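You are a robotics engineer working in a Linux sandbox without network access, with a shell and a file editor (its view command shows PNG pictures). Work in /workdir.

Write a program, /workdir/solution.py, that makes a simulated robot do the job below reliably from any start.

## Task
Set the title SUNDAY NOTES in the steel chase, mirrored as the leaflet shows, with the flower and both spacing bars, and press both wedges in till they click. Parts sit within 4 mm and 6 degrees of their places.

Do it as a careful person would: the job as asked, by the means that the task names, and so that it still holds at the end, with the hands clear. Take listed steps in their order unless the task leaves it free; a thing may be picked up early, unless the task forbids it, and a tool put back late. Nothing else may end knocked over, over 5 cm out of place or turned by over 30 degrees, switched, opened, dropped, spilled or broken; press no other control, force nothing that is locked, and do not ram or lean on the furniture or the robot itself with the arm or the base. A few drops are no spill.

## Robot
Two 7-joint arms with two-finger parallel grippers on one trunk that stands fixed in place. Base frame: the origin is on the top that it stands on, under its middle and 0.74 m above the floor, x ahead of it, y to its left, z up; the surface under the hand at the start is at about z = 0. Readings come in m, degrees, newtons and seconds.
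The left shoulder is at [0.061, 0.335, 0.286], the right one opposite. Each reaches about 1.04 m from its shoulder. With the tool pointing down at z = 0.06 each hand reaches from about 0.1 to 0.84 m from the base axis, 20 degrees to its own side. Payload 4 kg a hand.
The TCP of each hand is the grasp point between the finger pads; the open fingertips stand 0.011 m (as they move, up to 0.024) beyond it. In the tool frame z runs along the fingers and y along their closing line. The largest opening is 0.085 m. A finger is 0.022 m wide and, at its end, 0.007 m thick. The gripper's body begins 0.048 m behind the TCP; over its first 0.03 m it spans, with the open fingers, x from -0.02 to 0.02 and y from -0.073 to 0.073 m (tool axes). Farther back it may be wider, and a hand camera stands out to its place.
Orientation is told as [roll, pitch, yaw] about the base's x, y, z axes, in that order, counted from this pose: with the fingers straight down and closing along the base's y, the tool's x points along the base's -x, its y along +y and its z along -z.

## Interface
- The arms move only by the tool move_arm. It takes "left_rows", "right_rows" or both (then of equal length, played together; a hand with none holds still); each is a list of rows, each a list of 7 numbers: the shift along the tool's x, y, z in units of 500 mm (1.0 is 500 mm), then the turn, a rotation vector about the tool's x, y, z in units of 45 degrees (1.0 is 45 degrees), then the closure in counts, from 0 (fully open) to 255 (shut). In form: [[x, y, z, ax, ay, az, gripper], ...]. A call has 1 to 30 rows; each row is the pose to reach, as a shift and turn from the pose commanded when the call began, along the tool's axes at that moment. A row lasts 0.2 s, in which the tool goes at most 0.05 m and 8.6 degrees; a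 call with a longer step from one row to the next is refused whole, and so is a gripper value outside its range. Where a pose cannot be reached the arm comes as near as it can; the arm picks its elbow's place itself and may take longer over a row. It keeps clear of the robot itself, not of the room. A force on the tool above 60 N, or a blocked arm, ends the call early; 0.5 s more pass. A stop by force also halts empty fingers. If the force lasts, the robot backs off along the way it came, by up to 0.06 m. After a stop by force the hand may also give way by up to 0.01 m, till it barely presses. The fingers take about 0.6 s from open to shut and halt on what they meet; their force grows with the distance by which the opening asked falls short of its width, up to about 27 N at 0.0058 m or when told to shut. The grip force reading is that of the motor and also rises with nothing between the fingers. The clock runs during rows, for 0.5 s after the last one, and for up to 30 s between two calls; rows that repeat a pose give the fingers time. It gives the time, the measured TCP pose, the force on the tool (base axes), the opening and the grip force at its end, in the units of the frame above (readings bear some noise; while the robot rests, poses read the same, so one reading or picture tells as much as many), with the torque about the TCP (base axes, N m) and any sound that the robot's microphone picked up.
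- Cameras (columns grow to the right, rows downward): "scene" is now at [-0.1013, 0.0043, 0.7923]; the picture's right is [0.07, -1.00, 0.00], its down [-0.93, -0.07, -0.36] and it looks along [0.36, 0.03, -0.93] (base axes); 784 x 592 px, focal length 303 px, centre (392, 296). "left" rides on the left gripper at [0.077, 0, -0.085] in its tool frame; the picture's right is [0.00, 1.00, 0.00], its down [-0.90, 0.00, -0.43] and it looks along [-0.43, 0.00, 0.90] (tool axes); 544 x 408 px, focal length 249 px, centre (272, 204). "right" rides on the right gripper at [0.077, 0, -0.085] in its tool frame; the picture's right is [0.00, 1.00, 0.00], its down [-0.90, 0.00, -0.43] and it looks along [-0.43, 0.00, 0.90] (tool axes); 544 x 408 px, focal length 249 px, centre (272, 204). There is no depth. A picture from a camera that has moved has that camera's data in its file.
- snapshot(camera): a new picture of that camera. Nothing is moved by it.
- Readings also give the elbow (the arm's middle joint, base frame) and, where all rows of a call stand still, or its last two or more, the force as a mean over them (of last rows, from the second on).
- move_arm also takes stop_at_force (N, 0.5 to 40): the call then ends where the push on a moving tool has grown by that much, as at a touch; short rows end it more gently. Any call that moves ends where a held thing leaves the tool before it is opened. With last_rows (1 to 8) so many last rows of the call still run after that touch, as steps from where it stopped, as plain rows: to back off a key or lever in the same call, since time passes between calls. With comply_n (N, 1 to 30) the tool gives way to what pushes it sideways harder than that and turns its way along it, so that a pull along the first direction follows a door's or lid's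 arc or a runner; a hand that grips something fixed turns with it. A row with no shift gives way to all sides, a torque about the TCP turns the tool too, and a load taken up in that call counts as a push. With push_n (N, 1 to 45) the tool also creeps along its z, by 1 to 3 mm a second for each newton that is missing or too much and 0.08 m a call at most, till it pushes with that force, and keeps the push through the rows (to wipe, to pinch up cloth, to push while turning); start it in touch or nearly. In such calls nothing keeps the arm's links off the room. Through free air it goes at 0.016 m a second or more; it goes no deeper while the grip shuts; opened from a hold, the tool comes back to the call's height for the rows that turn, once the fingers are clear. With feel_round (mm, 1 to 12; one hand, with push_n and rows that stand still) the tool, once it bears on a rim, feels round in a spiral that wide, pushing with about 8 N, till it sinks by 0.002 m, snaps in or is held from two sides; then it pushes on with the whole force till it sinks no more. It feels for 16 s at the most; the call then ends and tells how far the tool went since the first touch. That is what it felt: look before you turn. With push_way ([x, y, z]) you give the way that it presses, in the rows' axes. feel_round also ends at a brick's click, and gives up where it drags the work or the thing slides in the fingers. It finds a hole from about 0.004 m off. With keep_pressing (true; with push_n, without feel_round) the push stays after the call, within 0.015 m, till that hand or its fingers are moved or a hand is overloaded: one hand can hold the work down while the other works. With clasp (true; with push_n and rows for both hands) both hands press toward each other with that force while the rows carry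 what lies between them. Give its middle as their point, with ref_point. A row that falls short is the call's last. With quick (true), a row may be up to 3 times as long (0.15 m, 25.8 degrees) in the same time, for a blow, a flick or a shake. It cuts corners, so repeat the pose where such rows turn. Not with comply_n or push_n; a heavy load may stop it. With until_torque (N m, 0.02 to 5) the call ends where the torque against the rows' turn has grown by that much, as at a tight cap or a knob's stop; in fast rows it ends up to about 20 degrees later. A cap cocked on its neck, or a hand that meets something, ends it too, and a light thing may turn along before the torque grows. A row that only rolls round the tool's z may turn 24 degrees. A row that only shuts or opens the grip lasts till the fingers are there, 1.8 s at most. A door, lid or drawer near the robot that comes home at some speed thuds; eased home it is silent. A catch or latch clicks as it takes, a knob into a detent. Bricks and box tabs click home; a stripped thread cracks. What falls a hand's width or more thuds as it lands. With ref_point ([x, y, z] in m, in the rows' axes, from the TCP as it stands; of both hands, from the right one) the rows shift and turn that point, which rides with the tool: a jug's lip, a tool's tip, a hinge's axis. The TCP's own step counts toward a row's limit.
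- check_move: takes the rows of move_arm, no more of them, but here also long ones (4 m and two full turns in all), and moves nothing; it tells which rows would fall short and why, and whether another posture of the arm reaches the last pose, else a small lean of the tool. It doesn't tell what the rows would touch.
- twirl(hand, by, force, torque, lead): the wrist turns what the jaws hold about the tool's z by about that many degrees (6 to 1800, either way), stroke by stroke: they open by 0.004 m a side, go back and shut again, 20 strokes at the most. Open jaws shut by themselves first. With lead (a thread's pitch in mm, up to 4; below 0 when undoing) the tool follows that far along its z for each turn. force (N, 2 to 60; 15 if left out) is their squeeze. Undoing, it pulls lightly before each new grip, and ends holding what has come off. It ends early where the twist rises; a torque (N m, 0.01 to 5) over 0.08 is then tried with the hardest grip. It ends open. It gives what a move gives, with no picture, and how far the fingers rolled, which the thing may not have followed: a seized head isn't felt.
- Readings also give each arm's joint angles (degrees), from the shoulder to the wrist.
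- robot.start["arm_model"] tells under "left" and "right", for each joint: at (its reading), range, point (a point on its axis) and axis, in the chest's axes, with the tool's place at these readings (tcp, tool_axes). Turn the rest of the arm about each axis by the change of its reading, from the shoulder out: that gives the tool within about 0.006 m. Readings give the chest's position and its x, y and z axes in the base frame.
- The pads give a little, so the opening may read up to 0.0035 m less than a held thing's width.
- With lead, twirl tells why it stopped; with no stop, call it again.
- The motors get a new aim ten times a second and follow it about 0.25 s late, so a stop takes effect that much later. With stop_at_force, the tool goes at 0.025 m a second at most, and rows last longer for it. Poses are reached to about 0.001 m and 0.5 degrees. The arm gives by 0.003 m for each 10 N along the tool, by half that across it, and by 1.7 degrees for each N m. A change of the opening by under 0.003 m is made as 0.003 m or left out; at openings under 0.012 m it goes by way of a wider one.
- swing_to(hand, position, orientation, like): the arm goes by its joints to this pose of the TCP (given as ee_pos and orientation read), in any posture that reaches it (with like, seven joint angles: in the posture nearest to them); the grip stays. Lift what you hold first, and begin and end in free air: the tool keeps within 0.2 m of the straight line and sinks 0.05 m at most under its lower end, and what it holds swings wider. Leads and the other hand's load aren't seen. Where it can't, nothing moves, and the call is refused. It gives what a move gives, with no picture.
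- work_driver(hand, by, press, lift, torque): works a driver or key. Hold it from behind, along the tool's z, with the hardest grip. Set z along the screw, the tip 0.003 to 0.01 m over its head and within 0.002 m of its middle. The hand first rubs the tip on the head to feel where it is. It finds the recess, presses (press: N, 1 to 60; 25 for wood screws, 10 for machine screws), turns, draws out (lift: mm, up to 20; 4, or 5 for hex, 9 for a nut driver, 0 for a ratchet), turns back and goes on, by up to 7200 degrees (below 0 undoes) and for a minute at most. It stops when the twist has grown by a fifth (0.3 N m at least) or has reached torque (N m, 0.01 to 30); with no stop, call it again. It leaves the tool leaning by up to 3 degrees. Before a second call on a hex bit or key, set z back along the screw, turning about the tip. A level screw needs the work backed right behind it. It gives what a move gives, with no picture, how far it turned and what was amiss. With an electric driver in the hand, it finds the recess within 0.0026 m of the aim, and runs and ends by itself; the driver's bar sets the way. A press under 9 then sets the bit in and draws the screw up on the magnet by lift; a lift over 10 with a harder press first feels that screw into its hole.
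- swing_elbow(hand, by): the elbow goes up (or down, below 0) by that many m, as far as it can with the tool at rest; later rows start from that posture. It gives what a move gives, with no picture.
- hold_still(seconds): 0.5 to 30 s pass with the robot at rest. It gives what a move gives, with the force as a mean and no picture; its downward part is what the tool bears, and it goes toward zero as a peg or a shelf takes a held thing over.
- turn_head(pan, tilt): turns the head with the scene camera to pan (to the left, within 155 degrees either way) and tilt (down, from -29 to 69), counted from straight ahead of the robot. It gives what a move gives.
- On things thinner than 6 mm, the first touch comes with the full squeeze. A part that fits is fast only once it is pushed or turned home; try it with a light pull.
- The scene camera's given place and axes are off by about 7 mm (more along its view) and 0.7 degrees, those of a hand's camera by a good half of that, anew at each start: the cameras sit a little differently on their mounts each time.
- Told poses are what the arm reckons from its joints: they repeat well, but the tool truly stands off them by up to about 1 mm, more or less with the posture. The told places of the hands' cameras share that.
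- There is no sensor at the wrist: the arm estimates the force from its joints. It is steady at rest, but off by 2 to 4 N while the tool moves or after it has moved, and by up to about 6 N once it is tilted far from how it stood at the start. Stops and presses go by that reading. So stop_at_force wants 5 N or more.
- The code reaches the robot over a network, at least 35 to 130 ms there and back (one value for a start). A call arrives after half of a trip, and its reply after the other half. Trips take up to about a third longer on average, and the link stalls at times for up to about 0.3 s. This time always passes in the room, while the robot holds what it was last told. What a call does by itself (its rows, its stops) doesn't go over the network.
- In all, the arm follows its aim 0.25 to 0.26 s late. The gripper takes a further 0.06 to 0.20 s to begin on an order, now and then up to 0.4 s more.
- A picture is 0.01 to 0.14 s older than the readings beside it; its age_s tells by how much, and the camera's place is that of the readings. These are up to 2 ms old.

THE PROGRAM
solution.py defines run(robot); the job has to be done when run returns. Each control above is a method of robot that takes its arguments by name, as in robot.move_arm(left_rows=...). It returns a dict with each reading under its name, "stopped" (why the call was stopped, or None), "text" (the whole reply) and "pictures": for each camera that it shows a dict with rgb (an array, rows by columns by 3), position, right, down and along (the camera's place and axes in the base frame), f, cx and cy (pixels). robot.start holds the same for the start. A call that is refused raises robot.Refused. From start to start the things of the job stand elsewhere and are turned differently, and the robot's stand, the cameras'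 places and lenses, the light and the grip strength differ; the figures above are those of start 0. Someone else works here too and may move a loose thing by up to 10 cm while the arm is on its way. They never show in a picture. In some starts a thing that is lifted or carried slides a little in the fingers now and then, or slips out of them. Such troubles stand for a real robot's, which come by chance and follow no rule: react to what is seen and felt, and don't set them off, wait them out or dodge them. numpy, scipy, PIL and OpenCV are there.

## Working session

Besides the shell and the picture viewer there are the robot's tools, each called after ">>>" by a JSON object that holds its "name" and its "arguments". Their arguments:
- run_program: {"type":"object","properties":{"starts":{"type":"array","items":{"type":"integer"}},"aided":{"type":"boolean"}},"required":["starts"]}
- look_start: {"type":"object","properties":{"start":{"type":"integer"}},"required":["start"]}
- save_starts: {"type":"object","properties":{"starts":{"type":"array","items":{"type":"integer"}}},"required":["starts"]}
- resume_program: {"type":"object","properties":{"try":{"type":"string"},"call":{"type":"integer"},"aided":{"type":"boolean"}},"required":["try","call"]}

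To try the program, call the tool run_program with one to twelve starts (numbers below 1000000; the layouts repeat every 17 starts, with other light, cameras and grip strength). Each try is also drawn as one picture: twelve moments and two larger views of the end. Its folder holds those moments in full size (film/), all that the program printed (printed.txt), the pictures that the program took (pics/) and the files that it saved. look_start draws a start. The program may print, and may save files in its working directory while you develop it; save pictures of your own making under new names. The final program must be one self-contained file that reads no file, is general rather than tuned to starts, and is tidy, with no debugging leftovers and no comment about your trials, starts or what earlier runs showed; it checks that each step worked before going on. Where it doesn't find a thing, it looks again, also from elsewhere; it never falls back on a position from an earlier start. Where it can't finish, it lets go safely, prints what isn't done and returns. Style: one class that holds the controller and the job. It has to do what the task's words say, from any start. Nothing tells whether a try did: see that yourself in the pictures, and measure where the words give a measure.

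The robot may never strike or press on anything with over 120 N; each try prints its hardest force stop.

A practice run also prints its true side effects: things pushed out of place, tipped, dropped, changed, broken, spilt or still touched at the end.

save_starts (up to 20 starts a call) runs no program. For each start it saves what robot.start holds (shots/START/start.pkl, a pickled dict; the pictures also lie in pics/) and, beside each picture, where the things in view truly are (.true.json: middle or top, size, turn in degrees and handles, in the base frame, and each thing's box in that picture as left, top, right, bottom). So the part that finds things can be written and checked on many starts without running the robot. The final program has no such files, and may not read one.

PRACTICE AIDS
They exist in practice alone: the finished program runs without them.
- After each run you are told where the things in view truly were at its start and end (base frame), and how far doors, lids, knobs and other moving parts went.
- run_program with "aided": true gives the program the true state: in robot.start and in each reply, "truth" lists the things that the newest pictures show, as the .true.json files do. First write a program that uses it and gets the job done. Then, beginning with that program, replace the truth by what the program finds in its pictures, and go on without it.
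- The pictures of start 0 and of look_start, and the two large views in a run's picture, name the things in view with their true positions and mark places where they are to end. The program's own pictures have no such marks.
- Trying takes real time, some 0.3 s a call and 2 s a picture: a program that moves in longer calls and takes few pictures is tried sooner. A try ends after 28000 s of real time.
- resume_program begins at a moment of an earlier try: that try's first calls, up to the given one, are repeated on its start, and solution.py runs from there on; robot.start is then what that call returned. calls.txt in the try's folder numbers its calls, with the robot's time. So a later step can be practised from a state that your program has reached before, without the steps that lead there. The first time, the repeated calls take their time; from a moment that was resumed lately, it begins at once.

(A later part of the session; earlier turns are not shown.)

```bash
cd /workdir && cat src/d_vision.py src/e_class.py
```

```text
# ---------------------------------------------------------------- pictures

def make_view(picture):
    rot = Rotation.from_matrix(np.transpose([picture['right'], picture['down'], picture['along']])).as_matrix()
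    logs = np.log(cv2.GaussianBlur(picture['rgb'].astype(np.float32), (0, 0), 0.7) + 5)
    return Record(pose=frame(rot, picture['position']), f=picture['f'], logs=logs, cover=[], tones={},
                  centre=np.array([picture['cx'], picture['cy']]) - 0.5, size=np.array(logs.shape[1::-1]))


def tone(view, name):
    if name not in view.tones:
        view.tones[name] = view.logs @ np.float32(TONES[name])
    return view.tones[name]


def project(view, points):
    local = (points - view.pose[:3, 3]) @ view.pose[:3, :3]
    return local[..., :2] / np.maximum(local[..., 2:], 1e-3) * view.f + view.centre


def ground(view, pixels, height):
    """Where the rays through some pixels come down to a given height."""
    flat = (np.asarray(pixels) - view.centre) / view.f
    rays = flat @ view.pose[:3, :2].T + view.pose[:3, 2]
    return view.pose[:3, 3] + rays * (height - view.pose[2, 3]) / np.minimum(rays[..., 2:], -1e-3)


def sample(image, pixels):
    return map_coordinates(image, [pixels[..., 1], pixels[..., 0]], order=1, mode='nearest')


def crossing(view, points, box):
    """At which shares of their way the rays to some points enter and leave a box."""
    (pose, half, rounding), eye = box, view.pose[:3, 3]
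    start, ray = (eye - pose[:3, 3]) @ pose[:3, :3], (points - eye) @ pose[:3, :3] + 1e-12
    middle, width = -start / ray, np.add(half, rounding) / np.abs(ray)
    return (middle - width).max(-1), (middle + width).min(-1)


def visible(view, points, boxes=()):
    """Which points lie in the picture, hidden neither by the robot nor by one of the boxes."""
    pixels = project(view, points)
    seen = ((pixels > 2) & (pixels < view.size - 3)).all(-1)
    for box in [*view.cover, *boxes]:
        enter, leave = crossing(view, points, box)
        hidden = seen & (enter < leave) & (enter < 0.995) & (leave > 0)
        if box[2] > 0.03:
            shares = np.linspace(enter[hidden], leave[hidden], 7, axis=-1).clip(0, 1)[..., None]
            hidden[hidden] = gap(shares * points[hidden][:, None] + (1 - shares) * view.pose[:3, 3], 0.002, [box]) < 0
        seen &= ~hidden
    return seen


def table_colour(view, points, boxes=()):
    """The commonest colour at some points of the table."""
    pixels = np.round(project(view, points[visible(view, points, boxes)])).astype(int)
    logs = view.logs[pixels[:, 1], pixels[:, 0]]
    hues = logs - logs.mean(1, keepdims=True)
    alike = norm(hues[:, None] - hues[::max(1, len(hues) // 100)], axis=2) < 0.05
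    return np.median(logs[alike[:, alike.sum(0).argmax()]], 0)


def rectangle(low, high, height=0.0):
    return np.array([(low[0], low[1], height), (high[0], low[1], height),
                     (high[0], high[1], height), (low[0], high[1], height)])


def along(segments, spacing, margin=0.1):
    """Points and directions along line segments."""
    points, ways = [], []
    for start, end in segments:
        count = max(1, int(round(norm(end - start) / spacing)))
        points.append(start + np.outer(margin + (1 - 2 * margin) * (np.arange(count) + 0.5) / count, end - start))
        ways.append(np.tile(unit(end - start), (count, 1)))
    return np.concatenate(points), np.concatenate(ways)


def around(corners, spacing):
    return along(zip(corners, np.roll(corners, -1, 0)), spacing)


def silhouette(view, pose, corners):
    """The corners of a convex body that bound it in a view, counter-clockwise as seen."""
    pixels = project(view, mapped(pose, corners)).astype(np.float32)
    return corners[cv2.convexHull(pixels, clockwise=True, returnPoints=False)[:, 0]]


def find_edges(view, pose, name, points, ways, reach):
    """For model points, the nearby picture edges where a tone is higher on the left: pixels, normals, strengths."""
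    pixels = project(view, mapped(pose, points))
    tangents = unit(project(view, mapped(pose, points + 1e-4 * ways)) - pixels)
    normals = tangents[:, ::-1] * (1, -1)
    steps = np.arange(-reach - 1.5, reach + 1.51, 0.5)
    lines = pixels[:, None] + normals[:, None] * steps[:, None]
    strip = np.float32(lines[:, :, None] + tangents[:, None, None] * [[-1], [0], [1]]).reshape(len(lines), -1, 2)
    logs = cv2.remap(view.logs, strip, None, cv2.INTER_LINEAR, borderMode=cv2.BORDER_REPLICATE)
    logs = logs.reshape(len(lines), -1, 3, 3).mean(2)
    profile, rows = logs @ TONES[name], np.arange(len(lines))[:, None]
    slope = profile[:, 2:] - profile[:, :-2]
    rough = (slope * (1 - 0.3 * (steps[1:-1] / reach) ** 2))[:, 2:-2].argmax(1)[:, None] + 2
    colours = np.exp(logs)
    change = colours[:, 2:] - colours[:, :-2]
    steepness = (change * change[rows, rough]).sum(-1)
    best = rough - 2 + steepness[rows, np.clip(rough + np.arange(-2, 3), 1, slope.shape[1] - 2)].argmax(1)[:, None]
    before, peak, after = steepness[rows, np.clip(best + np.arange(-1, 2), 0, slope.shape[1] - 1)].T
    fine = np.clip(0.25 * (before - after) / np.minimum(before - 2 * peak + after, -1e-9), -0.5, 0.5)
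    return pixels + normals * (steps[best[:, 0] + 1] + fine)[:, None], normals, slope[rows, rough][:, 0]


def fit_edges(views, model, pose, sigma, reaches, boxes=(), prior=None, pivot=np.eye(4)):
    """Moves a model till its edges lie on those in the pictures.

    model(view, pose) lists (tone, points, directions); sigma tells how far the pose may stray from the prior, along
    and about the axes of a pivot in the model. Returns the pose and the share of the points in sight that fit.
    """
    prior = pose if prior is None else prior
    for reach in reaches:
        sets, total = [], 0
        for view in views:
            for name, points, ways in model(view, pose):
                seen = visible(view, mapped(pose, points), boxes)
                if not seen.any():
                    continue
                pixels, normals, strength = find_edges(view, pose, name, points[seen], ways[seen], reach)
                clear = strength > WEAKEST_EDGE
                sets.append((view, points[seen][clear], pixels[clear], normals[clear]))
                total += seen.sum()
        if total < 8:
            return pose, 0.0
        for _ in range(3):
            trials = np.concatenate([[pose], pose @ PROBES])
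            misses = np.concatenate([((project(view, mapped(trials, points)) - pixels) * normals).sum(-1)
                                     for view, points, pixels, normals in sets], 1)
            strays = offset(prior @ pivot, trials @ pivot) / sigma
            weights = 1 / np.sqrt(1 + (misses[0] / max(0.5, reach / 4)) ** 2) / max(1.0, reach / 3)
            errors = np.concatenate([misses * weights, strays], 1)
            pose = pose @ nudge(-1e-5 * np.linalg.lstsq((errors[1:] - errors[0]).T, errors[0], rcond=None)[0])
    return pose, (np.abs(misses[0]) < 1.0).sum() / total


PROBES = nudge(1e-5 * np.eye(6))
WEAKEST_EDGE = 0.025


def camera_mount(view):
    """A hand camera's true place on the tool, from how it sees the open gripper."""
    points, ways = along(np.concatenate([GRIPPER_EDGES[:, ::-1], GRIPPER_EDGES * (1, -1, 1)]), 0.001)
    view = Record(**{**vars(view), 'pose': CAMERA_MOUNT, 'cover': []})
    normals = unit(project(view, points + 1e-4 * ways) - project(view, points))[:, ::-1] * (3, -3)
    shifts = grid(*[np.arange(-0.0135, 0.014, 0.0015)] * 3)
    pixels = project(view, points[::2] + shifts[:, None])
    dark = cv2.GaussianBlur(tone(view, 'dark'), (0, 0), 1.3)
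    contrast = np.clip(sample(dark, pixels + normals[::2]) - sample(dark, pixels - normals[::2]), -0.5, 0.7)
    pose, share = fit_edges([view], lambda *_: [('dark', points, ways)], shift(*shifts[contrast.mean(1).argmax()]),
                            np.array([0.005] * 3 + [0.006] * 3), (5, 3, 2, 2), prior=np.eye(4))
    return inv(pose) @ CAMERA_MOUNT, share


def chase_edges(view, pose):
    body = np.concatenate([rectangle(np.negative(OUTSIDE), OUTSIDE, height) for height in (0, RIM)])
    return [('blue', *around(silhouette(view, pose, body), 0.004)),
            ('dark', *around(rectangle(np.negative(POCKET), POCKET, RIM), 0.004)),
            *[('red', *around(rectangle(*mark, RIM), 0.004)) for mark in RED_MARKS]]


def find_chase(view):
    """The chase in a wide view: a dark grey rectangle on the table's colour, with red marks at one end."""
    places = grid(np.arange(-0.1, 1.0, 0.004), np.arange(-0.8, 0.8, 0.004), [0.01]).reshape(-1, 400, 3)
    blue, light = (sample(tone(view, name), project(view, places)) for name in ('blue', 'light'))
    seen = visible(view, places)
    steel = np.float32(seen & (blue > 0.12) & (light < -0.2))
    table = np.float32(seen & (np.abs(blue) < 0.12) & (light > -0.5))
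    patch = grid(*[np.arange(-32, 33) * 0.004] * 2, [0]).reshape(65, 65, 3)
    best = (0, None)
    for yaw in range(0, 180, 6):
        beyond = (np.abs(mapped(turn('z', -yaw), patch)[..., :2]) - OUTSIDE).max(-1)
        inner, outer = np.float32(beyond < 0), np.float32((beyond > 0.004) & (beyond < 0.02))
        score = cv2.filter2D(steel, -1, inner / inner.sum()) * cv2.filter2D(table, -1, outer / outer.sum())
        if score.max() > best[0]:
            best = score.max(), shift(*places.reshape(-1, 3)[score.argmax(), :2]) @ turn('z', yaw)
    if best[0] < 0.3:
        return None
    sigma = np.array([0.01, 0.01, 0.002, 0.003, 0.003, 0.1])
    guesses = best[1] @ frame(at=grid(*[np.arange(-0.018, 0.02, 0.006)] * 2, [0]))
    pose, share = max((fit_edges([view], chase_edges, guess, sigma, (4, 2)) for guess in guesses), key=lambda fit: fit[1])
    marks = np.concatenate([around(rectangle(*mark, RIM), 0.004)[0] for mark in RED_MARKS])
    pose = max(pose, pose @ turn('z', 180),
               key=lambda twin: sample(tone(view, 'red'), project(view, mapped(twin, marks))).mean())
    pose, share = fit_edges([view], chase_edges, pose, sigma, (3, 2))
    return pose if share > 0.5 else None


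def find_leaflet(view, chase):
    """The pose of the middle of the leaflet's lower edge; its y axis points behind the leaflet."""
    lean = turn('x', 90 - LEAFLET_LEAN)
    points, ways = around(mapped(lean, rectangle((-LEAFLET_WIDTH / 2, 0), (LEAFLET_WIDTH / 2, LEAFLET_LENGTH))), 0.02)
    inward = 0.008 * np.cross(lean[:3, 2], ways)
    guesses = grid(np.arange(-0.25, 0.25, 0.008), np.arange(0.1, 0.4, 0.008), [0], np.arange(-30, 31, 3))
    poses = chase @ frame(at=guesses[:, :3]) @ turn('z', guesses[:, 3])
    inside, outside = (sample(tone(view, 'paper'), project(view, mapped(poses, points + side * inward)))
                       for side in (1, -1))
    score = np.clip(inside - outside, -0.2, 0.4).mean(1)
    return fit_edges([view], lambda *_: [('paper', points, ways)], poses[score.argmax()],
                     np.array([0.02, 0.02, 0.002, 0.01, 0.01, 0.1]), (4, 3, 2))


class Typesetter:
    """The controller of both arms, and the job."""

    def __init__(self, robot):
        self.robot, self.state = robot, robot.start
        self.arms = {hand: arm_model(robot.start, hand) for hand in HANDS}
        self.aim = {hand: self.tool(hand) for hand in HANDS}
        self.opening = {hand: self.state[hand + '_grip_width'] for hand in HANDS}
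        self.load = dict.fromkeys(HANDS)
        self.busy, self.resting = set(HANDS), {hand: self.joints(hand) for hand in HANDS}
        self.lenses, self.mounts, self.colours, self.camera_offsets = {}, {}, {}, {hand: [] for hand in HANDS}
        self.chase = self.scene_chase = self.leaflet = self.overview = None
        self.chases, self.parts, self.failed, self.astray = {}, [], [], []
        self.seated = self.detours = self.mishaps = 0
        self.in_doubt = self.clicked = False

    # ------------------------------------------------------------ controls

    def call(self, name, **arguments):
        reply = getattr(self.robot, name)(**arguments)
        self.state = {**self.state, **reply}
        self.clicked |= any(sound in str(reply.get('heard')) for sound in ('snap', 'click'))
        return self.state['stopped']

    def tool(self, hand):
        rot = Rotation.from_euler('xyz', self.state[hand + '_orientation'], degrees=True).as_matrix()
        return frame(rot, self.state[hand + '_ee_pos']) @ FINGERS_DOWN

    def joints(self, hand):
        return np.array(self.state[hand + '_joint angles'])

    def rows(self, hand, poses):
        steps = offset(self.aim[hand], np.array(poses))
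        for before, spin in zip(steps[:, 3:], steps[1:, 3:]):
            spin[:] = min(spin, spin - 2 * np.pi * unit(spin), key=lambda vector: norm(vector - before))
        steps /= [0.5] * 3 + [np.pi / 4] * 3
        closure = int(round(255 * np.clip(1 - self.opening[hand] / FULL_OPENING, 0, 1)))
        return {hand + '_rows': [[*map(float, step), closure] for step in steps]}

    def move(self, hand, corners, step=0.04, **options):
        """Moves the tool straight from pose to pose. Returns why it did not get there, or None."""
        poses = [self.aim[hand]]
        for corner in corners:
            distance, angle = apart(poses[-1], corner)
            poses.extend(between(poses[-1], corner, int(np.ceil(max(distance / step, angle / 7.5, 1e-3)))))
        for first in range(1, len(poses), 20):
            batch = poses[first:first + 20]
            stopped = self.call('move_arm', **self.rows(hand, batch), **options)
            reached, pressing = near(batch[-1], self.tool(hand), 0.005, 3), norm(self.state[hand + '_force']) > 8
            if stopped or not (reached or pressing):
                self.aim[hand] = self.tool(hand)
            else:
                self.aim[hand] = batch[-1] if pressing or options else between(batch[-1], self.tool(hand), 5)[0]
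            if stopped or not reached:
                return stopped or 'the arm fell short'
        return None

    def go(self, hand, corners, **options):
        stopped = self.move(hand, corners, **options)
        if stopped:
            raise RuntimeError(stopped)

    def set_opening(self, hand, opening):
        if abs(opening - self.opening[hand]) > 0.001:
            self.opening[hand] = opening
            self.call('move_arm', **self.rows(hand, [self.aim[hand]] * 2))

    def swing(self, hand, stops):
        """Goes by the joints through some postures, in short pieces so that the way is known."""
        for stop in stops:
            start = self.joints(hand)
            pieces = int(np.abs(stop - start)[:6].max() // 50) + 1
            for joints in np.linspace(start, stop, pieces + 1)[1:]:
                pose = forward(self.arms[hand], joints)[0]
                angles = Rotation.from_matrix((pose @ FINGERS_DOWN)[:3, :3]).as_euler('xyz', degrees=True)
                stopped = self.call('swing_to', hand=hand, position=pose[:3, 3].tolist(),
                                    orientation=angles.tolist(), like=joints.tolist())
                self.aim[hand] = self.tool(hand)
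                if stopped or np.abs(self.joints(hand) - joints).max() > 20:
                    raise RuntimeError(stopped or 'the arm took another posture')

    # ------------------------------------------------------------ free space

    def arm_boxes(self, hand, margin=0.0):
        """An arm as it stands while it is not at work."""
        tool, points, _ = forward(self.arms[hand], self.resting[hand])
        return [rod(points[1], points[3], 0.055 + margin), rod(points[3], points[5], 0.05 + margin),
                rod(points[5], mapped(tool, [(0, 0, -0.16)])[0], 0.045 + margin),
                (tool @ shift(0.02, 0, -0.075), (0.075, 0.075, 0.095), margin)]

    def trunk_boxes(self, margin=0.0):
        columns = [rod(arm.points[1] * (1, 1, 0), arm.points[1], 0.05 + margin) for arm in self.arms.values()]
        return [*columns, (shift(z=0.02), (0.02, 0.02, 0.005), 0.028), (shift(z=0.09), (0.07, 0.02, 0.01), 0.012),
                rod((0, 0, 0.05), (-0.15, 0, 0.75), 0.02), (shift(-0.13, 0, 0.8), (0.03, 0.03, 0.03), 0.05)]

    def room_boxes(self):
        """The walls behind and left of the table, and the leaflet with its stand."""
        boxes = [(self.chase @ shift(y=TABLE[1][1] + 0.5), (3, 0.5, 3), 0.02),
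                 (self.chase @ shift(x=TABLE[0][0] - 0.55), (0.5, 3, 3), 0.02)]
        if self.leaflet is not None:
            sheet = self.leaflet @ turn('x', 90 - LEAFLET_LEAN) @ shift(0, LEAFLET_LENGTH / 2, -0.002)
            boxes += [(sheet, (LEAFLET_WIDTH / 2, LEAFLET_LENGTH / 2, 0.002), 0.008),
                      (self.leaflet @ shift(0, 0.15, 0.11), (LEAFLET_WIDTH / 2, 0.04, 0.11), 0.008)]
        return boxes

    def tall_boxes(self, hand):
        return [*self.trunk_boxes(0.011), *self.room_boxes(), *self.arm_boxes(other(hand), 0.02)]

    def part_boxes(self, skip=None):
        return boxes_of(part for part in [*self.parts, *self.seated_parts()] if part is not skip)

    def rim_boxes(self):
        middle, half = np.add(OUTSIDE, POCKET) / 2, np.subtract(OUTSIDE, POCKET) / 2
        boxes = [(shift(side * middle[0], 0, RIM / 2), (half[0], OUTSIDE[1], RIM / 2)) for side in (-1, 1)]
        boxes += [(shift(0, side * middle[1], RIM / 2), (OUTSIDE[0], half[1], RIM / 2)) for side in (-1, 1)]
        boxes += [(shift(side * (OUTSIDE[0] + 0.01), 0, 0.004), (0.01, 0.01, 0.004)) for side in (-1, 1)]
        return [(self.chase @ pose, half, 0) for pose, half in boxes]

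    def shape(self, hand):
        """The hand as it is now, with what it holds."""
        return shape_of(self.opening[hand], self.load[hand])

    def hand_gap(self, hand, tools, shape, skip=None):
        centres = mapped(tools, shape.centres)
        boxes = [*self.tall_boxes(hand), *self.rim_boxes(), *self.part_boxes(skip)]
        return np.minimum(gap(centres, shape.radii, boxes), (centres[..., 2] - shape.radii).min(-1) - BOARD)

    def way_gap(self, hand, tools, shape, skip=None):
        """The least room for a hand along a way; a load also has to stay over the table."""
        room = self.hand_gap(hand, tools, shape, skip).min()
        if shape.loaded:
            places = (inv(self.chase) @ tools)[..., :2, 3]
            room = min(room, (places - TABLE[0]).min(), (TABLE[1] - places).min())
        return room

    def arm_gap(self, hand, joints):
        return gap(*arm_spheres(self.arms[hand], joints), self.tall_boxes(hand))

    def free_postures(self, hand, pose):
        joints = postures(self.arms[hand], pose)
        return joints[self.arm_gap(hand, joints) > 0.005] if len(joints) else joints

    # ------------------------------------------------------------ ways through the air

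    def sweeps(self, hand, start, goal, shape):
        """Tool paths from pose to pose, as corners, the best first. A load stays low, and beside the work if it can."""
        first, last = raised(start, shape), raised(goal, shape)
        quaternion = Rotation.from_matrix(last[:3, :3] @ first[:3, :3].T).as_quat(canonical=True)
        short = np.degrees(2 * np.arctan2(quaternion[2], quaternion[3]))
        middle, shoulder = (first[:3, 3] + last[:3, 3]) / 2, self.arms[hand].points[1]
        vias = [middle, shoulder + 0.45 * unit((middle - shoulder) * (1, 1, 0) + (0.05, 0, 0)), *mapped(self.chase, VIAS)]
        work = [(pose, half + (0, 0, 1), 0) for pose, half, _ in boxes_of(self.seated_parts())]
        paths, costs = [], []
        for yaw, via, rise, steady in product((short, short - np.copysign(360, short)), vias, (0, 0.04, 0.15), (1, 0)):
            shares = np.linspace(0, 1, 7) if steady else np.clip(np.linspace(-0.25, 1.25, 7), 0, 1)
            turns = turn('z', yaw * shares) @ first @ nudge(np.outer(shares, offset(first, turn('z', -yaw) @ last)))
            ends, via = (first[:3, 3], last[:3, 3]), np.array([*via[:2], middle[2]])
            places = [*np.linspace(ends[0], via, 3, endpoint=False), *np.linspace(via, ends[1], 4)] if steady \
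                else [ends[0], *[via] * 5, ends[1]]
            corners = raised(frame(turns[:, :3, :3], places), shape, CARRY_HEIGHT + rise)
            paths.append([start, *corners, goal])
            lengths, legs = norm(np.subtract(ends, via), axis=1), np.linspace(ends, [via] * 2, 20)[..., None, :]
            risk = shape.loaded and 6 * rise + 0.08 * (gap(via[None], 0, [(self.chase, (*OUTSIDE, 1), 0)]) < 0.02) \
                + 4 * (gap(legs, 0, work) < 0.012).mean(0) @ lengths
            costs.append(lengths.sum() + abs(yaw) / 900 + 0.05 * (not steady) + 2 * rise + risk)
        return np.array(paths)[np.argsort(costs)]

    def routes(self, hand, joints, corners, shape, skip=None):
        """Clear tool paths from the first of some poses to the second, from where the arm can go on through the rest.

        Yields the corners of each whole path, and the posture at its end.
        """
        paths = self.sweeps(hand, *corners[:2], shape)
        paths = np.concatenate([paths, np.tile(np.reshape(corners[2:], (-1, 4, 4)), (len(paths), 1, 1, 1))], 1)
        for batch in (paths[:6], paths[6:]):
            tools = between(batch[:, :-1], batch[:, 1:], 4).reshape(len(batch), -1, 4, 4)
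            courses, fine = track(self.arms[hand], joints, tools)
            for index in np.flatnonzero(fine):
                if self.arm_gap(hand, courses[index, 4:]).min() > 0 \
                        and self.way_gap(hand, tools[index, 4:28], shape, skip) > 0.002 \
                        and self.way_gap(hand, tools[index, 28:32], shape, skip) > 0:
                    yield batch[index], courses[index, -1]

    def possible(self, hand, corners):
        """Whether the robot itself finds that it can go through some poses, the first being where it is."""
        poses = between(corners[:-1], corners[1:], min(3, 30 // (len(corners) - 1))).reshape(-1, 4, 4)
        return hand + ' hand would fall short' not in self.robot.check_move(**self.rows(hand, poses))

    def sweep_to(self, hand, goal, onward=(), suits=None):
        """Goes to a pose along a tool path. Tells if it could."""
        routes = self.routes(hand, self.joints(hand), [self.aim[hand], goal, *onward], self.shape(hand))
        for corners, joints in islice(routes, 4):
            if (suits is None or suits(joints)) and self.possible(hand, corners):
                self.go(hand, corners[1:9], step=0.03 if self.load[hand] else 0.04)
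                return True
        return False

    def joint_way(self, hand, start, ends):
        """Postures that lead clear of everything from one posture to one of some others, or None."""
        arm, shape, chance = self.arms[hand], self.shape(hand), np.random.default_rng(self.mishaps)
        arm_room = min(0, self.arm_gap(hand, start) - 0.003)
        hand_room = min(0.004, self.way_gap(hand, forward(arm, start)[0], shape) - 0.002)

        def clear(first, second):
            joints = np.linspace(first, second, int(np.abs(first - second).max() // 3) + 3)[1:]
            return self.arm_gap(hand, joints).min() > arm_room \
                and self.way_gap(hand, forward(arm, joints)[0], shape) > hand_room

        for end in ends:
            if clear(start, end):
                return [end]
        trees = [[start]], [[end] for end in ends]
        for attempt in range(200 if len(ends) else 0):
            shares = chance.dirichlet((1, 1, 1), 7).T
            via = (shares * (start, ends[attempt % len(ends)], PARKED)).sum(0) + chance.normal(0, 5 + attempt / 8, 7)
            via = np.clip(via, *arm.limits.T)
            if not clear(via, via):
                continue
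            links = [next((way for way in sorted(tree, key=lambda way: effort(way[-1], via))[:3]
                           if clear(way[-1], via)), None) for tree in trees]
            if all(links):
                return [*links[0][1:], via, *links[1][::-1]]
            for tree, link in zip(trees, links):
                if link:
                    tree.append([*link, via])
        return None

    def swing_to_any(self, hand, ends):
        """Lifts the hand and goes by the joints to one of some postures. Tells if it could."""
        for height in (0.14, CARRY_HEIGHT + 0.02, CARRY_HEIGHT):
            lift = between(self.aim[hand], raised(self.aim[hand], self.shape(hand), height), 4)
            course, fine = track(self.arms[hand], self.joints(hand), lift[None])
            if fine[0] and self.way_gap(hand, lift[1:], self.shape(hand)) > 0.004:
                break
        stops = self.joint_way(hand, course[0, -1], ends)
        if stops:
            if apart(self.aim[hand], lift[-1])[0] > 0.002:
                self.move(hand, lift[-1:])
            self.swing(hand, stops)
        return bool(stops)

    def swing_over(self, hand, goal, onward=(), suits=None):
        """Goes by the joints to above a pose, and then down to it. Tells if it could."""
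        arm = self.arms[hand]
        for height in (0.12, CARRY_HEIGHT):
            top = raised(goal, self.shape(hand), height)
            seeds = self.free_postures(hand, top)
            if not len(seeds) or self.way_gap(hand, between(goal, top, 4), self.shape(hand)) < 0:
                continue
            corners = np.array([top, top, goal, *onward])
            tools = between(corners[:-1], corners[1:], 4).reshape(-1, 4, 4)
            courses, fine = track(arm, seeds, np.tile(tools, (len(seeds), 1, 1, 1)))
            courses = courses[fine & (self.arm_gap(hand, courses).min(1) > 0)]
            order = np.argsort(effort(self.joints(hand), courses[:, 3]) + strain(arm, courses[:, 3]))
            ends = (course[3] for course in courses[order[:8]] if suits is None or suits(course[-1]))
            if self.swing_to_any(hand, list(islice(ends, 3))):
                if not self.possible(hand, corners[1:]):
                    return False
                self.go(hand, [goal])
                return True
        return False

    def travel(self, hand, goal, onward=(), suits=None):
        """Brings the tool to a pose from which it can go on through some more, into a posture that suits."""
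        self.park(other(hand))
        self.busy.add(hand)
        return self.sweep_to(hand, goal, onward, suits) or self.swing_over(hand, goal, onward, suits)

    def park(self, hand):
        """Folds an arm up high over its own shoulder."""
        if hand in self.busy:
            roll = np.clip(self.joints(hand)[6], -120, 120)
            ends = [PARKED + (inward, 0, 0, 0, 0, 0, roll) for inward in (-15, 0, 15, 30)]
            yaw = yaw_of(self.aim[hand] @ FINGERS_DOWN)
            middle = shift(0.4, self.arms[hand].points[1, 1] / 2, 0.2) @ turn('z', yaw) @ FINGERS_DOWN
            if not (self.swing_to_any(hand, ends) or self.sweep_to(hand, middle) and self.swing_to_any(hand, ends)):
                raise RuntimeError(f'the {hand} arm has no clear way up')
            self.busy.discard(hand)
            self.resting[hand] = self.joints(hand)
```

```bash
cd /workdir && cat src/d_vparts.py
```

```text
# ---------------------------------------------------------------- finding parts

FACE = 0.001 * grid(np.arange(-6, 7, 2), np.arange(-10, 11, 2), [10.7])


def colour_of(kind):
    return {'bar': 'blue', 'wedge': 'red'}.get(kind, 'wood')


@cache
def body(kind):
    """Corners of a part; those of a block without its raised sign."""
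    half = HALF_SIZES[kind]
    top, bottom = (rectangle(-half, half, side * half[2]) for side in (1, -1))
    if kind == 'wedge':
        return np.concatenate([top, bottom + (0, 0, CHAMFER[2]), bottom - np.sign(bottom) * (*CHAMFER[:2], 0)])
    return np.concatenate([top - (0, 0, RELIEF * (kind != 'bar')), bottom])


@cache
def sign_of(kind):
    """A block's sign: points and directions along its outline, and the block's face at 10 and 1 pixels a millimetre."""
    loops = [np.array([point.split(',') for point in loop.split()], int) for loop in OUTLINES[kind].split('/')]
    face = np.full((10 * WIDTHS[kind], 320), 255, np.uint8)
    cv2.fillPoly(face, [loop[:, ::-1] + (160, 5 * WIDTHS[kind]) for loop in loops], 0)
    small = cv2.resize(np.float32(face), None, fx=0.1, fy=0.1, interpolation=cv2.INTER_AREA)
    corners = [np.c_[1e-4 * loop, np.full(len(loop), HALF_SIZES[kind][2])] for loop in loops]
    sides = [side for loop in corners for side in zip(loop, np.roll(loop, -1, 0)) if norm(side[1] - side[0]) > 0.0012]
    points, ways = along(sides, 0.0015)
    return Record(points=points, ways=ways, face=face, small=cv2.GaussianBlur(small, (3, 3), 0))


def part_edges(kind):
    def model(view, pose):
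        points, ways = around(silhouette(view, pose, body(kind)), 0.004 if kind == 'bar' else 0.002)
        ends = (kind == 'bar') & (np.abs(ways[:, 0]) < 0.5)
        edges = [(colour_of(kind), points[~ends], ways[~ends]), ('navy', points[ends], ways[ends])]
        eye = (inv(pose) @ view.pose)[:3, 3]
        if kind in OUTLINES and unit(eye)[2] > 0.4:
            points, ways = sign_of(kind).points, sign_of(kind).ways
            facing = (np.cross(ways, (0, 0, 1)) * (eye - points)).sum(1) > 0
            edges.append(('red' if kind == '*' else 'dark', points - np.outer(facing, (0, 0, RELIEF)), ways))
        return edges
    return model


def looseness(pose, rise, tilt):
    """How far a resting part may stray along and about its own axes."""
    upright = np.abs(pose[2, :3]) > 0.7
    return np.concatenate([np.where(upright, rise, 0.006), np.where(upright, 0.3, tilt)])


def fit_part(views, kind, pose, sigma, boxes=(), starts=((0, 0, 0),), pivot=np.eye(4)):
    """A part's pose from its edges and the share of them that fit, the best of some shifted first guesses."""
    reach = max(3, round(0.003 * views[0].f / norm(views[0].pose[:3, 3] - pose[:3, 3])))
    fits = [fit_edges(views, part_edges(kind), shift(*start) @ pose, sigma, (reach, 3, 2, 2), boxes, pose, pivot)
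            for start in starts]
    return max(fits, key=lambda fit: round(fit[1], 1))


def levelled(kind, pose):
    """The pose without tilts that are too small to tell."""
    least = {'bar': (0.0013, 0.003, 0.003), 'wedge': 0.002 if abs(pose[2, 2]) < 0.96 else 0.01}.get(kind, 0.0013)
    up = np.where(np.abs(pose[2, :3]) * HALF_SIZES[kind] < least, 0, pose[2, :3])
    return pose @ frame(Rotation.align_vectors([pose[2, :3]], [up])[0].as_matrix())


def resting(kind, rot, place):
    """The pose of a part that lies on the table or on a board, turned as given."""
    return frame(rot[..., :3, :3], (place[0], place[1], BOARD / 2 + np.abs(rot[2, :3]) @ HALF_SIZES[kind]))


def read_sign(view, place, top=0.024):
    """The likeliest kinds and poses of a block that stands upright near a place."""
    patch = 0.001 * grid(np.arange(-32, 33), np.arange(-35, 36), [0])
    poses = shift(place[0], place[1], top) @ turn('z', np.arange(0, 360, 10))
    images = np.float32(sample(tone(view, 'light'), project(view, mapped(poses, patch)))).reshape(-1, 65, 71)
    guesses = []
    for kind in OUTLINES:
        face = sign_of(kind).small
        scores = np.array([cv2.matchTemplate(image, face, cv2.TM_CCOEFF_NORMED) for image in images])
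        scores = scores[:18] if kind in REVERSIBLE else scores
        for _ in range(3):
            yaw, *corner = np.unravel_index(scores.argmax(), scores.shape)
            middle = 0.001 * (corner + (np.array(face.shape) - (65, 71)) / 2)
            guesses.append((scores.max(), kind, poses[yaw] @ shift(*middle, -0.0105)))
            scores[np.arange(yaw - 3, yaw + 4) % len(scores)] = 0
    guesses.sort(key=lambda guess: -guess[0])
    return [(kind, pose) for score, kind, pose in guesses[:5] if score > max(0.4, guesses[0][0] - 0.12)]


def sign_match(view, kind, pose):
    """The correlation between a picture and the look of a block's face."""
    half = HALF_SIZES[kind]
    points = grid(*[np.arange(0.0004 - size, size - 0.0003, 0.0004) for size in half[:2]], [half[2] - RELIEF])
    points = points[visible(view, mapped(pose, points))]
    if len(points) < 1000:
        return 0.0
    rays = (inv(pose) @ view.pose)[:3, 3] - points
    places = points + half + np.multiply.outer(np.linspace(0, RELIEF, 4), rays / np.maximum(rays[:, 2:], 1e-3))
    expected = sample(sign_of(kind).face, 1e4 * places[..., 1::-1]).min(0)
    return np.nan_to_num(np.corrcoef(expected, sample(tone(view, 'light'), project(view, mapped(pose, points))))[0, 1])


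def in_sight(view, kind, pose, boxes=()):
    """The share of a part that a view would show, and none if it looks at it too flatly."""
    points = mapped(pose, grid(np.linspace(-1, 1, 5), (-1, 0, 1), (-1, 1)) * HALF_SIZES[kind])
    return visible(view, points, boxes).mean() * (unit(view.pose[:3, 3] - pose[:3, 3])[2] > 0.55)


def shadow(chart, kind, pose):
    """The polygon that a part covers on a chart, in its cells."""
    places = ground(chart.view, project(chart.view, mapped(pose, body(kind))), CHART_HEIGHT)
    return cv2.convexHull(np.float32(mapped(inv(chart.pose), places)[:, 1::-1] / CHART_CELL))[:, 0]


def slid(chart, kind, poses):
    """Slides a part from each of some poses to where it covers most votes nearby: their sums, and the new poses."""
    reach = 65 if kind == 'bar' else 26
    middle = shadow(chart, kind, poses[0]).mean(0)
    window = cv2.getRectSubPix(chart.votes[kind], (2 * reach + 1, 2 * reach + 1), middle.tolist())
    scores, slides = [], []
    for pose in poses:
        corners = shadow(chart, kind, pose)
        low = np.floor(corners.min(0))
        stamp = np.zeros(np.minimum(corners.max(0) - low + 2, 2 * reach).astype(int)[::-1], np.float32)
        cv2.fillConvexPoly(stamp, np.int32(np.round(16 * (corners - low))), 1, shift=4)
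        _, score, _, corner = cv2.minMaxLoc(cv2.matchTemplate(window, stamp, cv2.TM_CCORR))
        scores.append(score)
        slides.append(chart.pose[:3, :2] @ (corner + middle - reach - low)[::-1] * CHART_CELL)
    return np.array(scores), frame(at=np.array(slides)) @ poses


def resting_poses(kind, place):
    """The ways in which a part may lie on the table at a place."""
    yaws = turn('z', np.arange(0, 180, 4 if kind == 'bar' else 10))
    return np.array([resting(kind, yaw @ turn(*side), place) for side in RESTING_SIDES[kind] for yaw in yaws])


def match_outline(chart, kind, place):
    """The likeliest resting poses of a part whose colour shows near a place."""
    scores, poses = slid(chart, kind, resting_poses(kind, place))
    chosen = []
    for index in np.argsort(-scores):
        if scores.max() - scores[index] <= 0.4 * abs(scores.max()) \
                and not any(near(pose, twin, np.inf, 45) for pose in chosen for twin in turn('z', [0, 180]) @ poses[index]):
            chosen.append(poses[index])
    return chosen


def inkiness(view, pose, points, boxes=()):
    """How much some points of a block look like its sign rather than like wood or the table."""
    points = mapped(pose, points)
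    pixels = project(view, points[visible(view, points, boxes)])
    dark, wood, red = (sample(tone(view, name), pixels) for name in ('dark', 'wood', 'red'))
    return np.mean(((dark > 0.3) & (wood < 0.1)) | (red > 0.6)) if len(pixels) > 10 else 0.15


def face_ink(view, pose):
    return inkiness(view, pose, FACE, [(pose @ shift(z=-0.002), HALF_SIZES['block'] - (0, 0, 0.002), 0)])


def overlap(view, kind, pose, boxes, alike):
    """How well a part's outline and the patch of its colour cover each other, from 0 to 1.

    Signs count for neither, nor does what boxes hide of the part, nor the colour of things alike around it.
    """
    corners = project(view, mapped(pose, silhouette(view, pose, body(kind))))
    scale = view.f / norm(view.pose[:3, 3] - pose[:3, 3])
    pixels = corners.mean(0) + scale * grid(*[np.linspace(-1, 1, 70)] * 2) * (HALF_SIZES[kind].max() + 0.019)
    outward = unit(np.roll(corners, -1, 0) - corners)[:, ::-1] * (-1, 1)
    beyond = ((pixels[:, None] - corners) * outward).sum(-1).max(1) / scale
    eye, floor = view.pose[:3, 3], ground(view, pixels, BOARD)
    surface = eye + (floor - eye) * crossing(view, floor, (pose, HALF_SIZES[kind], 0))[0][:, None]
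    counted = np.where(beyond < 0, visible(view, surface, boxes), (beyond < 0.009) & visible(view, floor, alike))
    colour, dark, red = (sample(tone(view, name), pixels) for name in (colour_of(kind), 'dark', 'red'))
    counted &= (red < 0.55) | (kind == 'wedge')
    coloured = counted & (colour > (0.35 if kind == 'block' else 0.55) * np.percentile(colour[beyond < 0], 80))
    inside = counted & (beyond < 0) & (coloured | (dark < 0.3) | (kind != 'block'))
    return (inside & coloured).sum() / max(1, (inside | coloured).sum())


def judged(view, kind, pose, boxes):
    """A guess at a part, fitted to a view: its pose, whether it fits and is sure, and how good the view was."""
    pose, share = fit_part([view], kind, pose, looseness(pose, 0.002, 0.02 if kind == 'wedge' else 0.1), boxes)
    match = sign_match(view, kind, pose) if kind in OUTLINES else share
    sight = view.pose[:3, 3] - pose[:3, 3]
    part = Record(kind=kind, pose=levelled(kind, pose), fits=share > 0.55 and match > 0.7, merit=match + share / 4,
                  quality=view.f / norm(sight) * unit(sight)[2] ** 2)
    part.merit += 0.15 * (kind == 'bar' and face_up(part))
    part.merit -= (kind == 'wedge') * (0.15 * (pose[2, 2] < -0.7) + 0.08 * (abs(pose[2, 1]) > 0.7))
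    if kind == 'block':
        ink, cover = face_ink(view, pose), overlap(view, kind, pose, boxes, boxes)
        part.merit += ink - 8 * max(0, 0.88 - cover) - 3 * np.sort(np.abs(pose[2, :3]))[1]
        part.quality *= 0.8 + ink
        part.fits = share > 0.5 and cover > 0.85 and part.quality > CLOSE_LOOK \
            and inkiness(view, frame(at=pose[:3, 3]), FACE * (1, 0.6, 1)) < 0.2
    part.sure = part.fits and in_sight(view, kind, pose, boxes) > 0.85
    return part


def identify(chart, kind, place, boxes):
    """The part that rests near a place."""
    view = chart.view
    if view.f / norm(view.pose[:3, 3] - place) < LEAST_SCALE:
        return Record(kind=kind, pose=match_outline(chart, kind, place)[0], sure=False, quality=0)
    if kind == 'block':
        fits = [fit for fit in (judged(view, *guess, boxes) for guess in read_sign(view, place)) if fit.fits]
        if fits:
            return max(fits, key=lambda fit: fit.merit)
    poses = match_outline(chart, kind, place)
    if kind != 'bar':
        poses += [pose @ turn('x', 180) for pose in poses if abs(pose[2, 2]) < 0.5]
    return max((judged(view, kind, pose, boxes) for pose in poses), key=lambda fit: fit.merit)


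def leaning_poses(kind, place):
    """The ways in which a part may lean on something at a place."""
    if kind == 'bar':
        yaw, pitch, roll = grid(np.arange(0, 180, 4), np.arange(-15, 16, 7.5), np.arange(0, 180, 30)).T
        return shift(*place) @ turn('z', yaw) @ turn('y', pitch) @ turn('x', roll)
    yaw, roll = grid(np.arange(0, 180, 10), np.arange(0, 180, 15)).T
    return np.concatenate([shift(*place) @ turn('z', yaw) @ turn('x', roll) @ turn(axis, 90) for axis in 'xyz'])


def match_leaning(charts, kind, place):
    """The likeliest leaning poses of a part near a place, each set where the views' rays to it meet."""
    scores, poses = map(np.array, zip(*(slid(chart, kind, leaning_poses(kind, place)) for chart in charts)))
    scores, eyes, chosen = scores.sum(0), np.array([chart.view.pose[:3, 3] for chart in charts]), []
    for _ in range(6):
        best = poses[:, scores.argmax()]
        rays = unit(best[:, :3, 3] - eyes)
        across = np.eye(3) - rays[:, :, None] * rays[:, None]
        chosen.append(frame(best[0, :3, :3], np.linalg.solve(across.sum(0), np.einsum('vij,vj', across, eyes))))
        scores[np.abs((poses[0, :, :3, :3] * best[0, :3, :3]).sum(1)).min(1) > 0.92] = -np.inf
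    return chosen


def tumbled(charts, kind, place, boxes):
    """The kind and pose of a part near a place from several views, however it lies; the pose is None if none fits."""
    views, sigma = [chart.view for chart in charts], np.array([0.005] * 3 + [0.2] * 3)

    def beside(pose):
        return max(0, gap(np.array([(*place[:2], pose[2, 3])]), 0.002, [(pose, HALF_SIZES[kind], 0)]))

    def rated(guess):
        pose, share = fit_part(views, kind, guess, sigma, boxes)
        cover = np.mean([overlap(view, kind, pose, boxes, charts[0].alike[kind]) for view in views])
        sunk = max(0, -0.003 - corners_of(kind, pose)[:, 2].min())
        return (share + 2 * cover) / 3 - 20 * (sunk + beside(pose)) + 0.03 * (np.abs(pose[2, :3]).max() > 0.98), pose

    guesses = [*match_outline(charts[0], kind, place), *match_leaning(charts, kind, place)]
    flips = turn('x', [0, 180] if kind == 'wedge' else [0])
    merit, pose = max((rated(guess @ flip) for guess in guesses for flip in flips), key=lambda fit: fit[0])
    if kind == 'block':
        for letter, guess in read_sign(views[0], pose[:3, 3], max(0.024, pose[2, 3] + 0.0105)):
            upright, share = fit_part(views, letter, guess, sigma, boxes)
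            if share > 0.55 and not beside(upright) and min(sign_match(view, letter, upright) for view in views) > 0.7:
                return letter, levelled(letter, upright)
        pose = max((rated(guess)[1] for guess in pose @ turn('y', [0, 90, 180, 270])),
                   key=lambda pose: max(face_ink(view, pose) for view in views) + pose[2, 2] / 50)
    if kind == 'bar' and pose[2, 2] < 0:
        pose = pose @ turn('x', 180)
    return kind, levelled(kind, pose) if merit > 0.7 else None


def blobs(mask):
    """The connected pieces of a mask, largest first, each as the indices of its cells."""
    _, labels, stats, _ = cv2.connectedComponentsWithStats(mask)
    cells = np.argwhere(labels)
    order = 1 + np.argsort(-stats[1:, cv2.CC_STAT_AREA])
    return [cells[labels[tuple(cells.T)] == label] for label in order[:40]]


def colour_masks(chart, seen):
    """Which cells of a chart show a block, a wedge or a bar."""
    pixels = np.float32(project(chart.view, chart.places))
    wood, red, blue, dark = (cv2.remap(tone(chart.view, name), pixels, None, cv2.INTER_LINEAR)
                             for name in ('wood', 'red', 'blue', 'dark'))
    tinted, reddish = seen & (red < 0.55) & (wood > 1.4 * red), np.uint8(seen & (red > 0.55))
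    plain = tinted & (wood > np.maximum(0.22, 0.25 * dark))
    near_wood = cv2.dilate(np.uint8(plain & (chart.votes['block'] > 0)), np.ones((15, 15)))
    wooden = near_wood * (tinted & (wood > 0.12)) | plain
    for cells in blobs(reddish):
        if len(cells) * CHART_CELL ** 2 < FLOWER_AREA:
            wooden[tuple(cells.T)], reddish[tuple(cells.T)] = 1, 0
    wooden = cv2.morphologyEx(wooden, cv2.MORPH_CLOSE, cv2.getStructuringElement(cv2.MORPH_ELLIPSE, (9, 9)))
    wooden = cv2.morphologyEx(wooden, cv2.MORPH_OPEN, np.ones((5, 5)))
    for cells in blobs(wooden):
        if cells.min() < 10 or (wooden.shape - cells).min() < 10:
            wooden[tuple(cells.T)] = 0
    return {'wedge': reddish, 'block': wooden, 'bar': np.uint8(seen & (blue > 0.65))}


def make_chart(view, chase, boxes, known):
    """A view laid out on the table. For each kind of part, a cell votes 1 if it has its colour, else -1.

    Cells do not vote if they are hidden, or show a known thing that may look alike.
    """
    pose = chase @ shift(*TABLE[0], CHART_HEIGHT)
    axes = [np.arange(0, high - low, CHART_CELL) for low, high in zip(*TABLE)]
    places = mapped(pose, grid(*axes, [0])).reshape(len(axes[0]), -1, 3)
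    marks = [(chase @ shift(*np.mean(mark, 0), RIM), (*np.ptp(mark, axis=0) / 2, 0), 0.003) for mark in RED_MARKS]
    coarse = places[1::3, 1::3]
    seen = visible(view, coarse, boxes) & (unit(view.pose[:3, 3] - coarse)[..., 2] > 0.4)
    seen, unmarked = (cv2.erode(cv2.resize(np.uint8(mask), places.shape[1::-1], interpolation=cv2.INTER_NEAREST), None)
                      for mask in (seen, seen & visible(view, coarse, marks)))
    votes = {'wedge': np.float32(unmarked), 'block': np.float32(unmarked), 'bar': np.float32(seen)}
    chart = Record(view=view, pose=pose, places=places, votes=votes, alike={'wedge': marks, 'block': [], 'bar': []})
    for part in known:
        kinds = {'*': ['block', 'wedge'], 'wedge': ['block', 'wedge'], 'bar': ['bar']}.get(part.kind, ['block'])
        strike(chart, part, kinds, 0)
        for kind in kinds:
            chart.alike[kind] += boxes_of([part])
    for kind, mask in colour_masks(chart, seen > 0).items():
        votes[kind] *= 2.0 * mask - 1
    return chart


def strike(chart, part, kinds, vote):
    corners = np.int32(np.round(shadow(chart, part.kind, part.pose)))
    for kind in kinds:
        cv2.fillConvexPoly(chart.votes[kind], corners, vote)
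        cv2.polylines(chart.votes[kind], [corners], True, vote, 3)


def find_parts(view, chase, boxes, known=()):
    """All parts that show on the table, except in or behind some boxes; known parts are left out too."""
    chart, parts = make_chart(view, chase, boxes, known), []
    for kind, votes in chart.votes.items():
        for _ in range(20):
            cells = next(iter(blobs(np.uint8(votes > 0))), [])
            if len(cells) * CHART_CELL ** 2 < LEAST_AREA[kind]:
                break
            cell = cells[norm(cells - cells.mean(0), axis=1).argmin()]
            parts.append(identify(chart, kind, chart.places[tuple(cell)], [*boxes, *boxes_of(known)]))
            strike(chart, parts[-1], chart.votes, -1)
            cv2.circle(votes, cell[::-1].tolist(), 4, -1, -1)
    return parts
```

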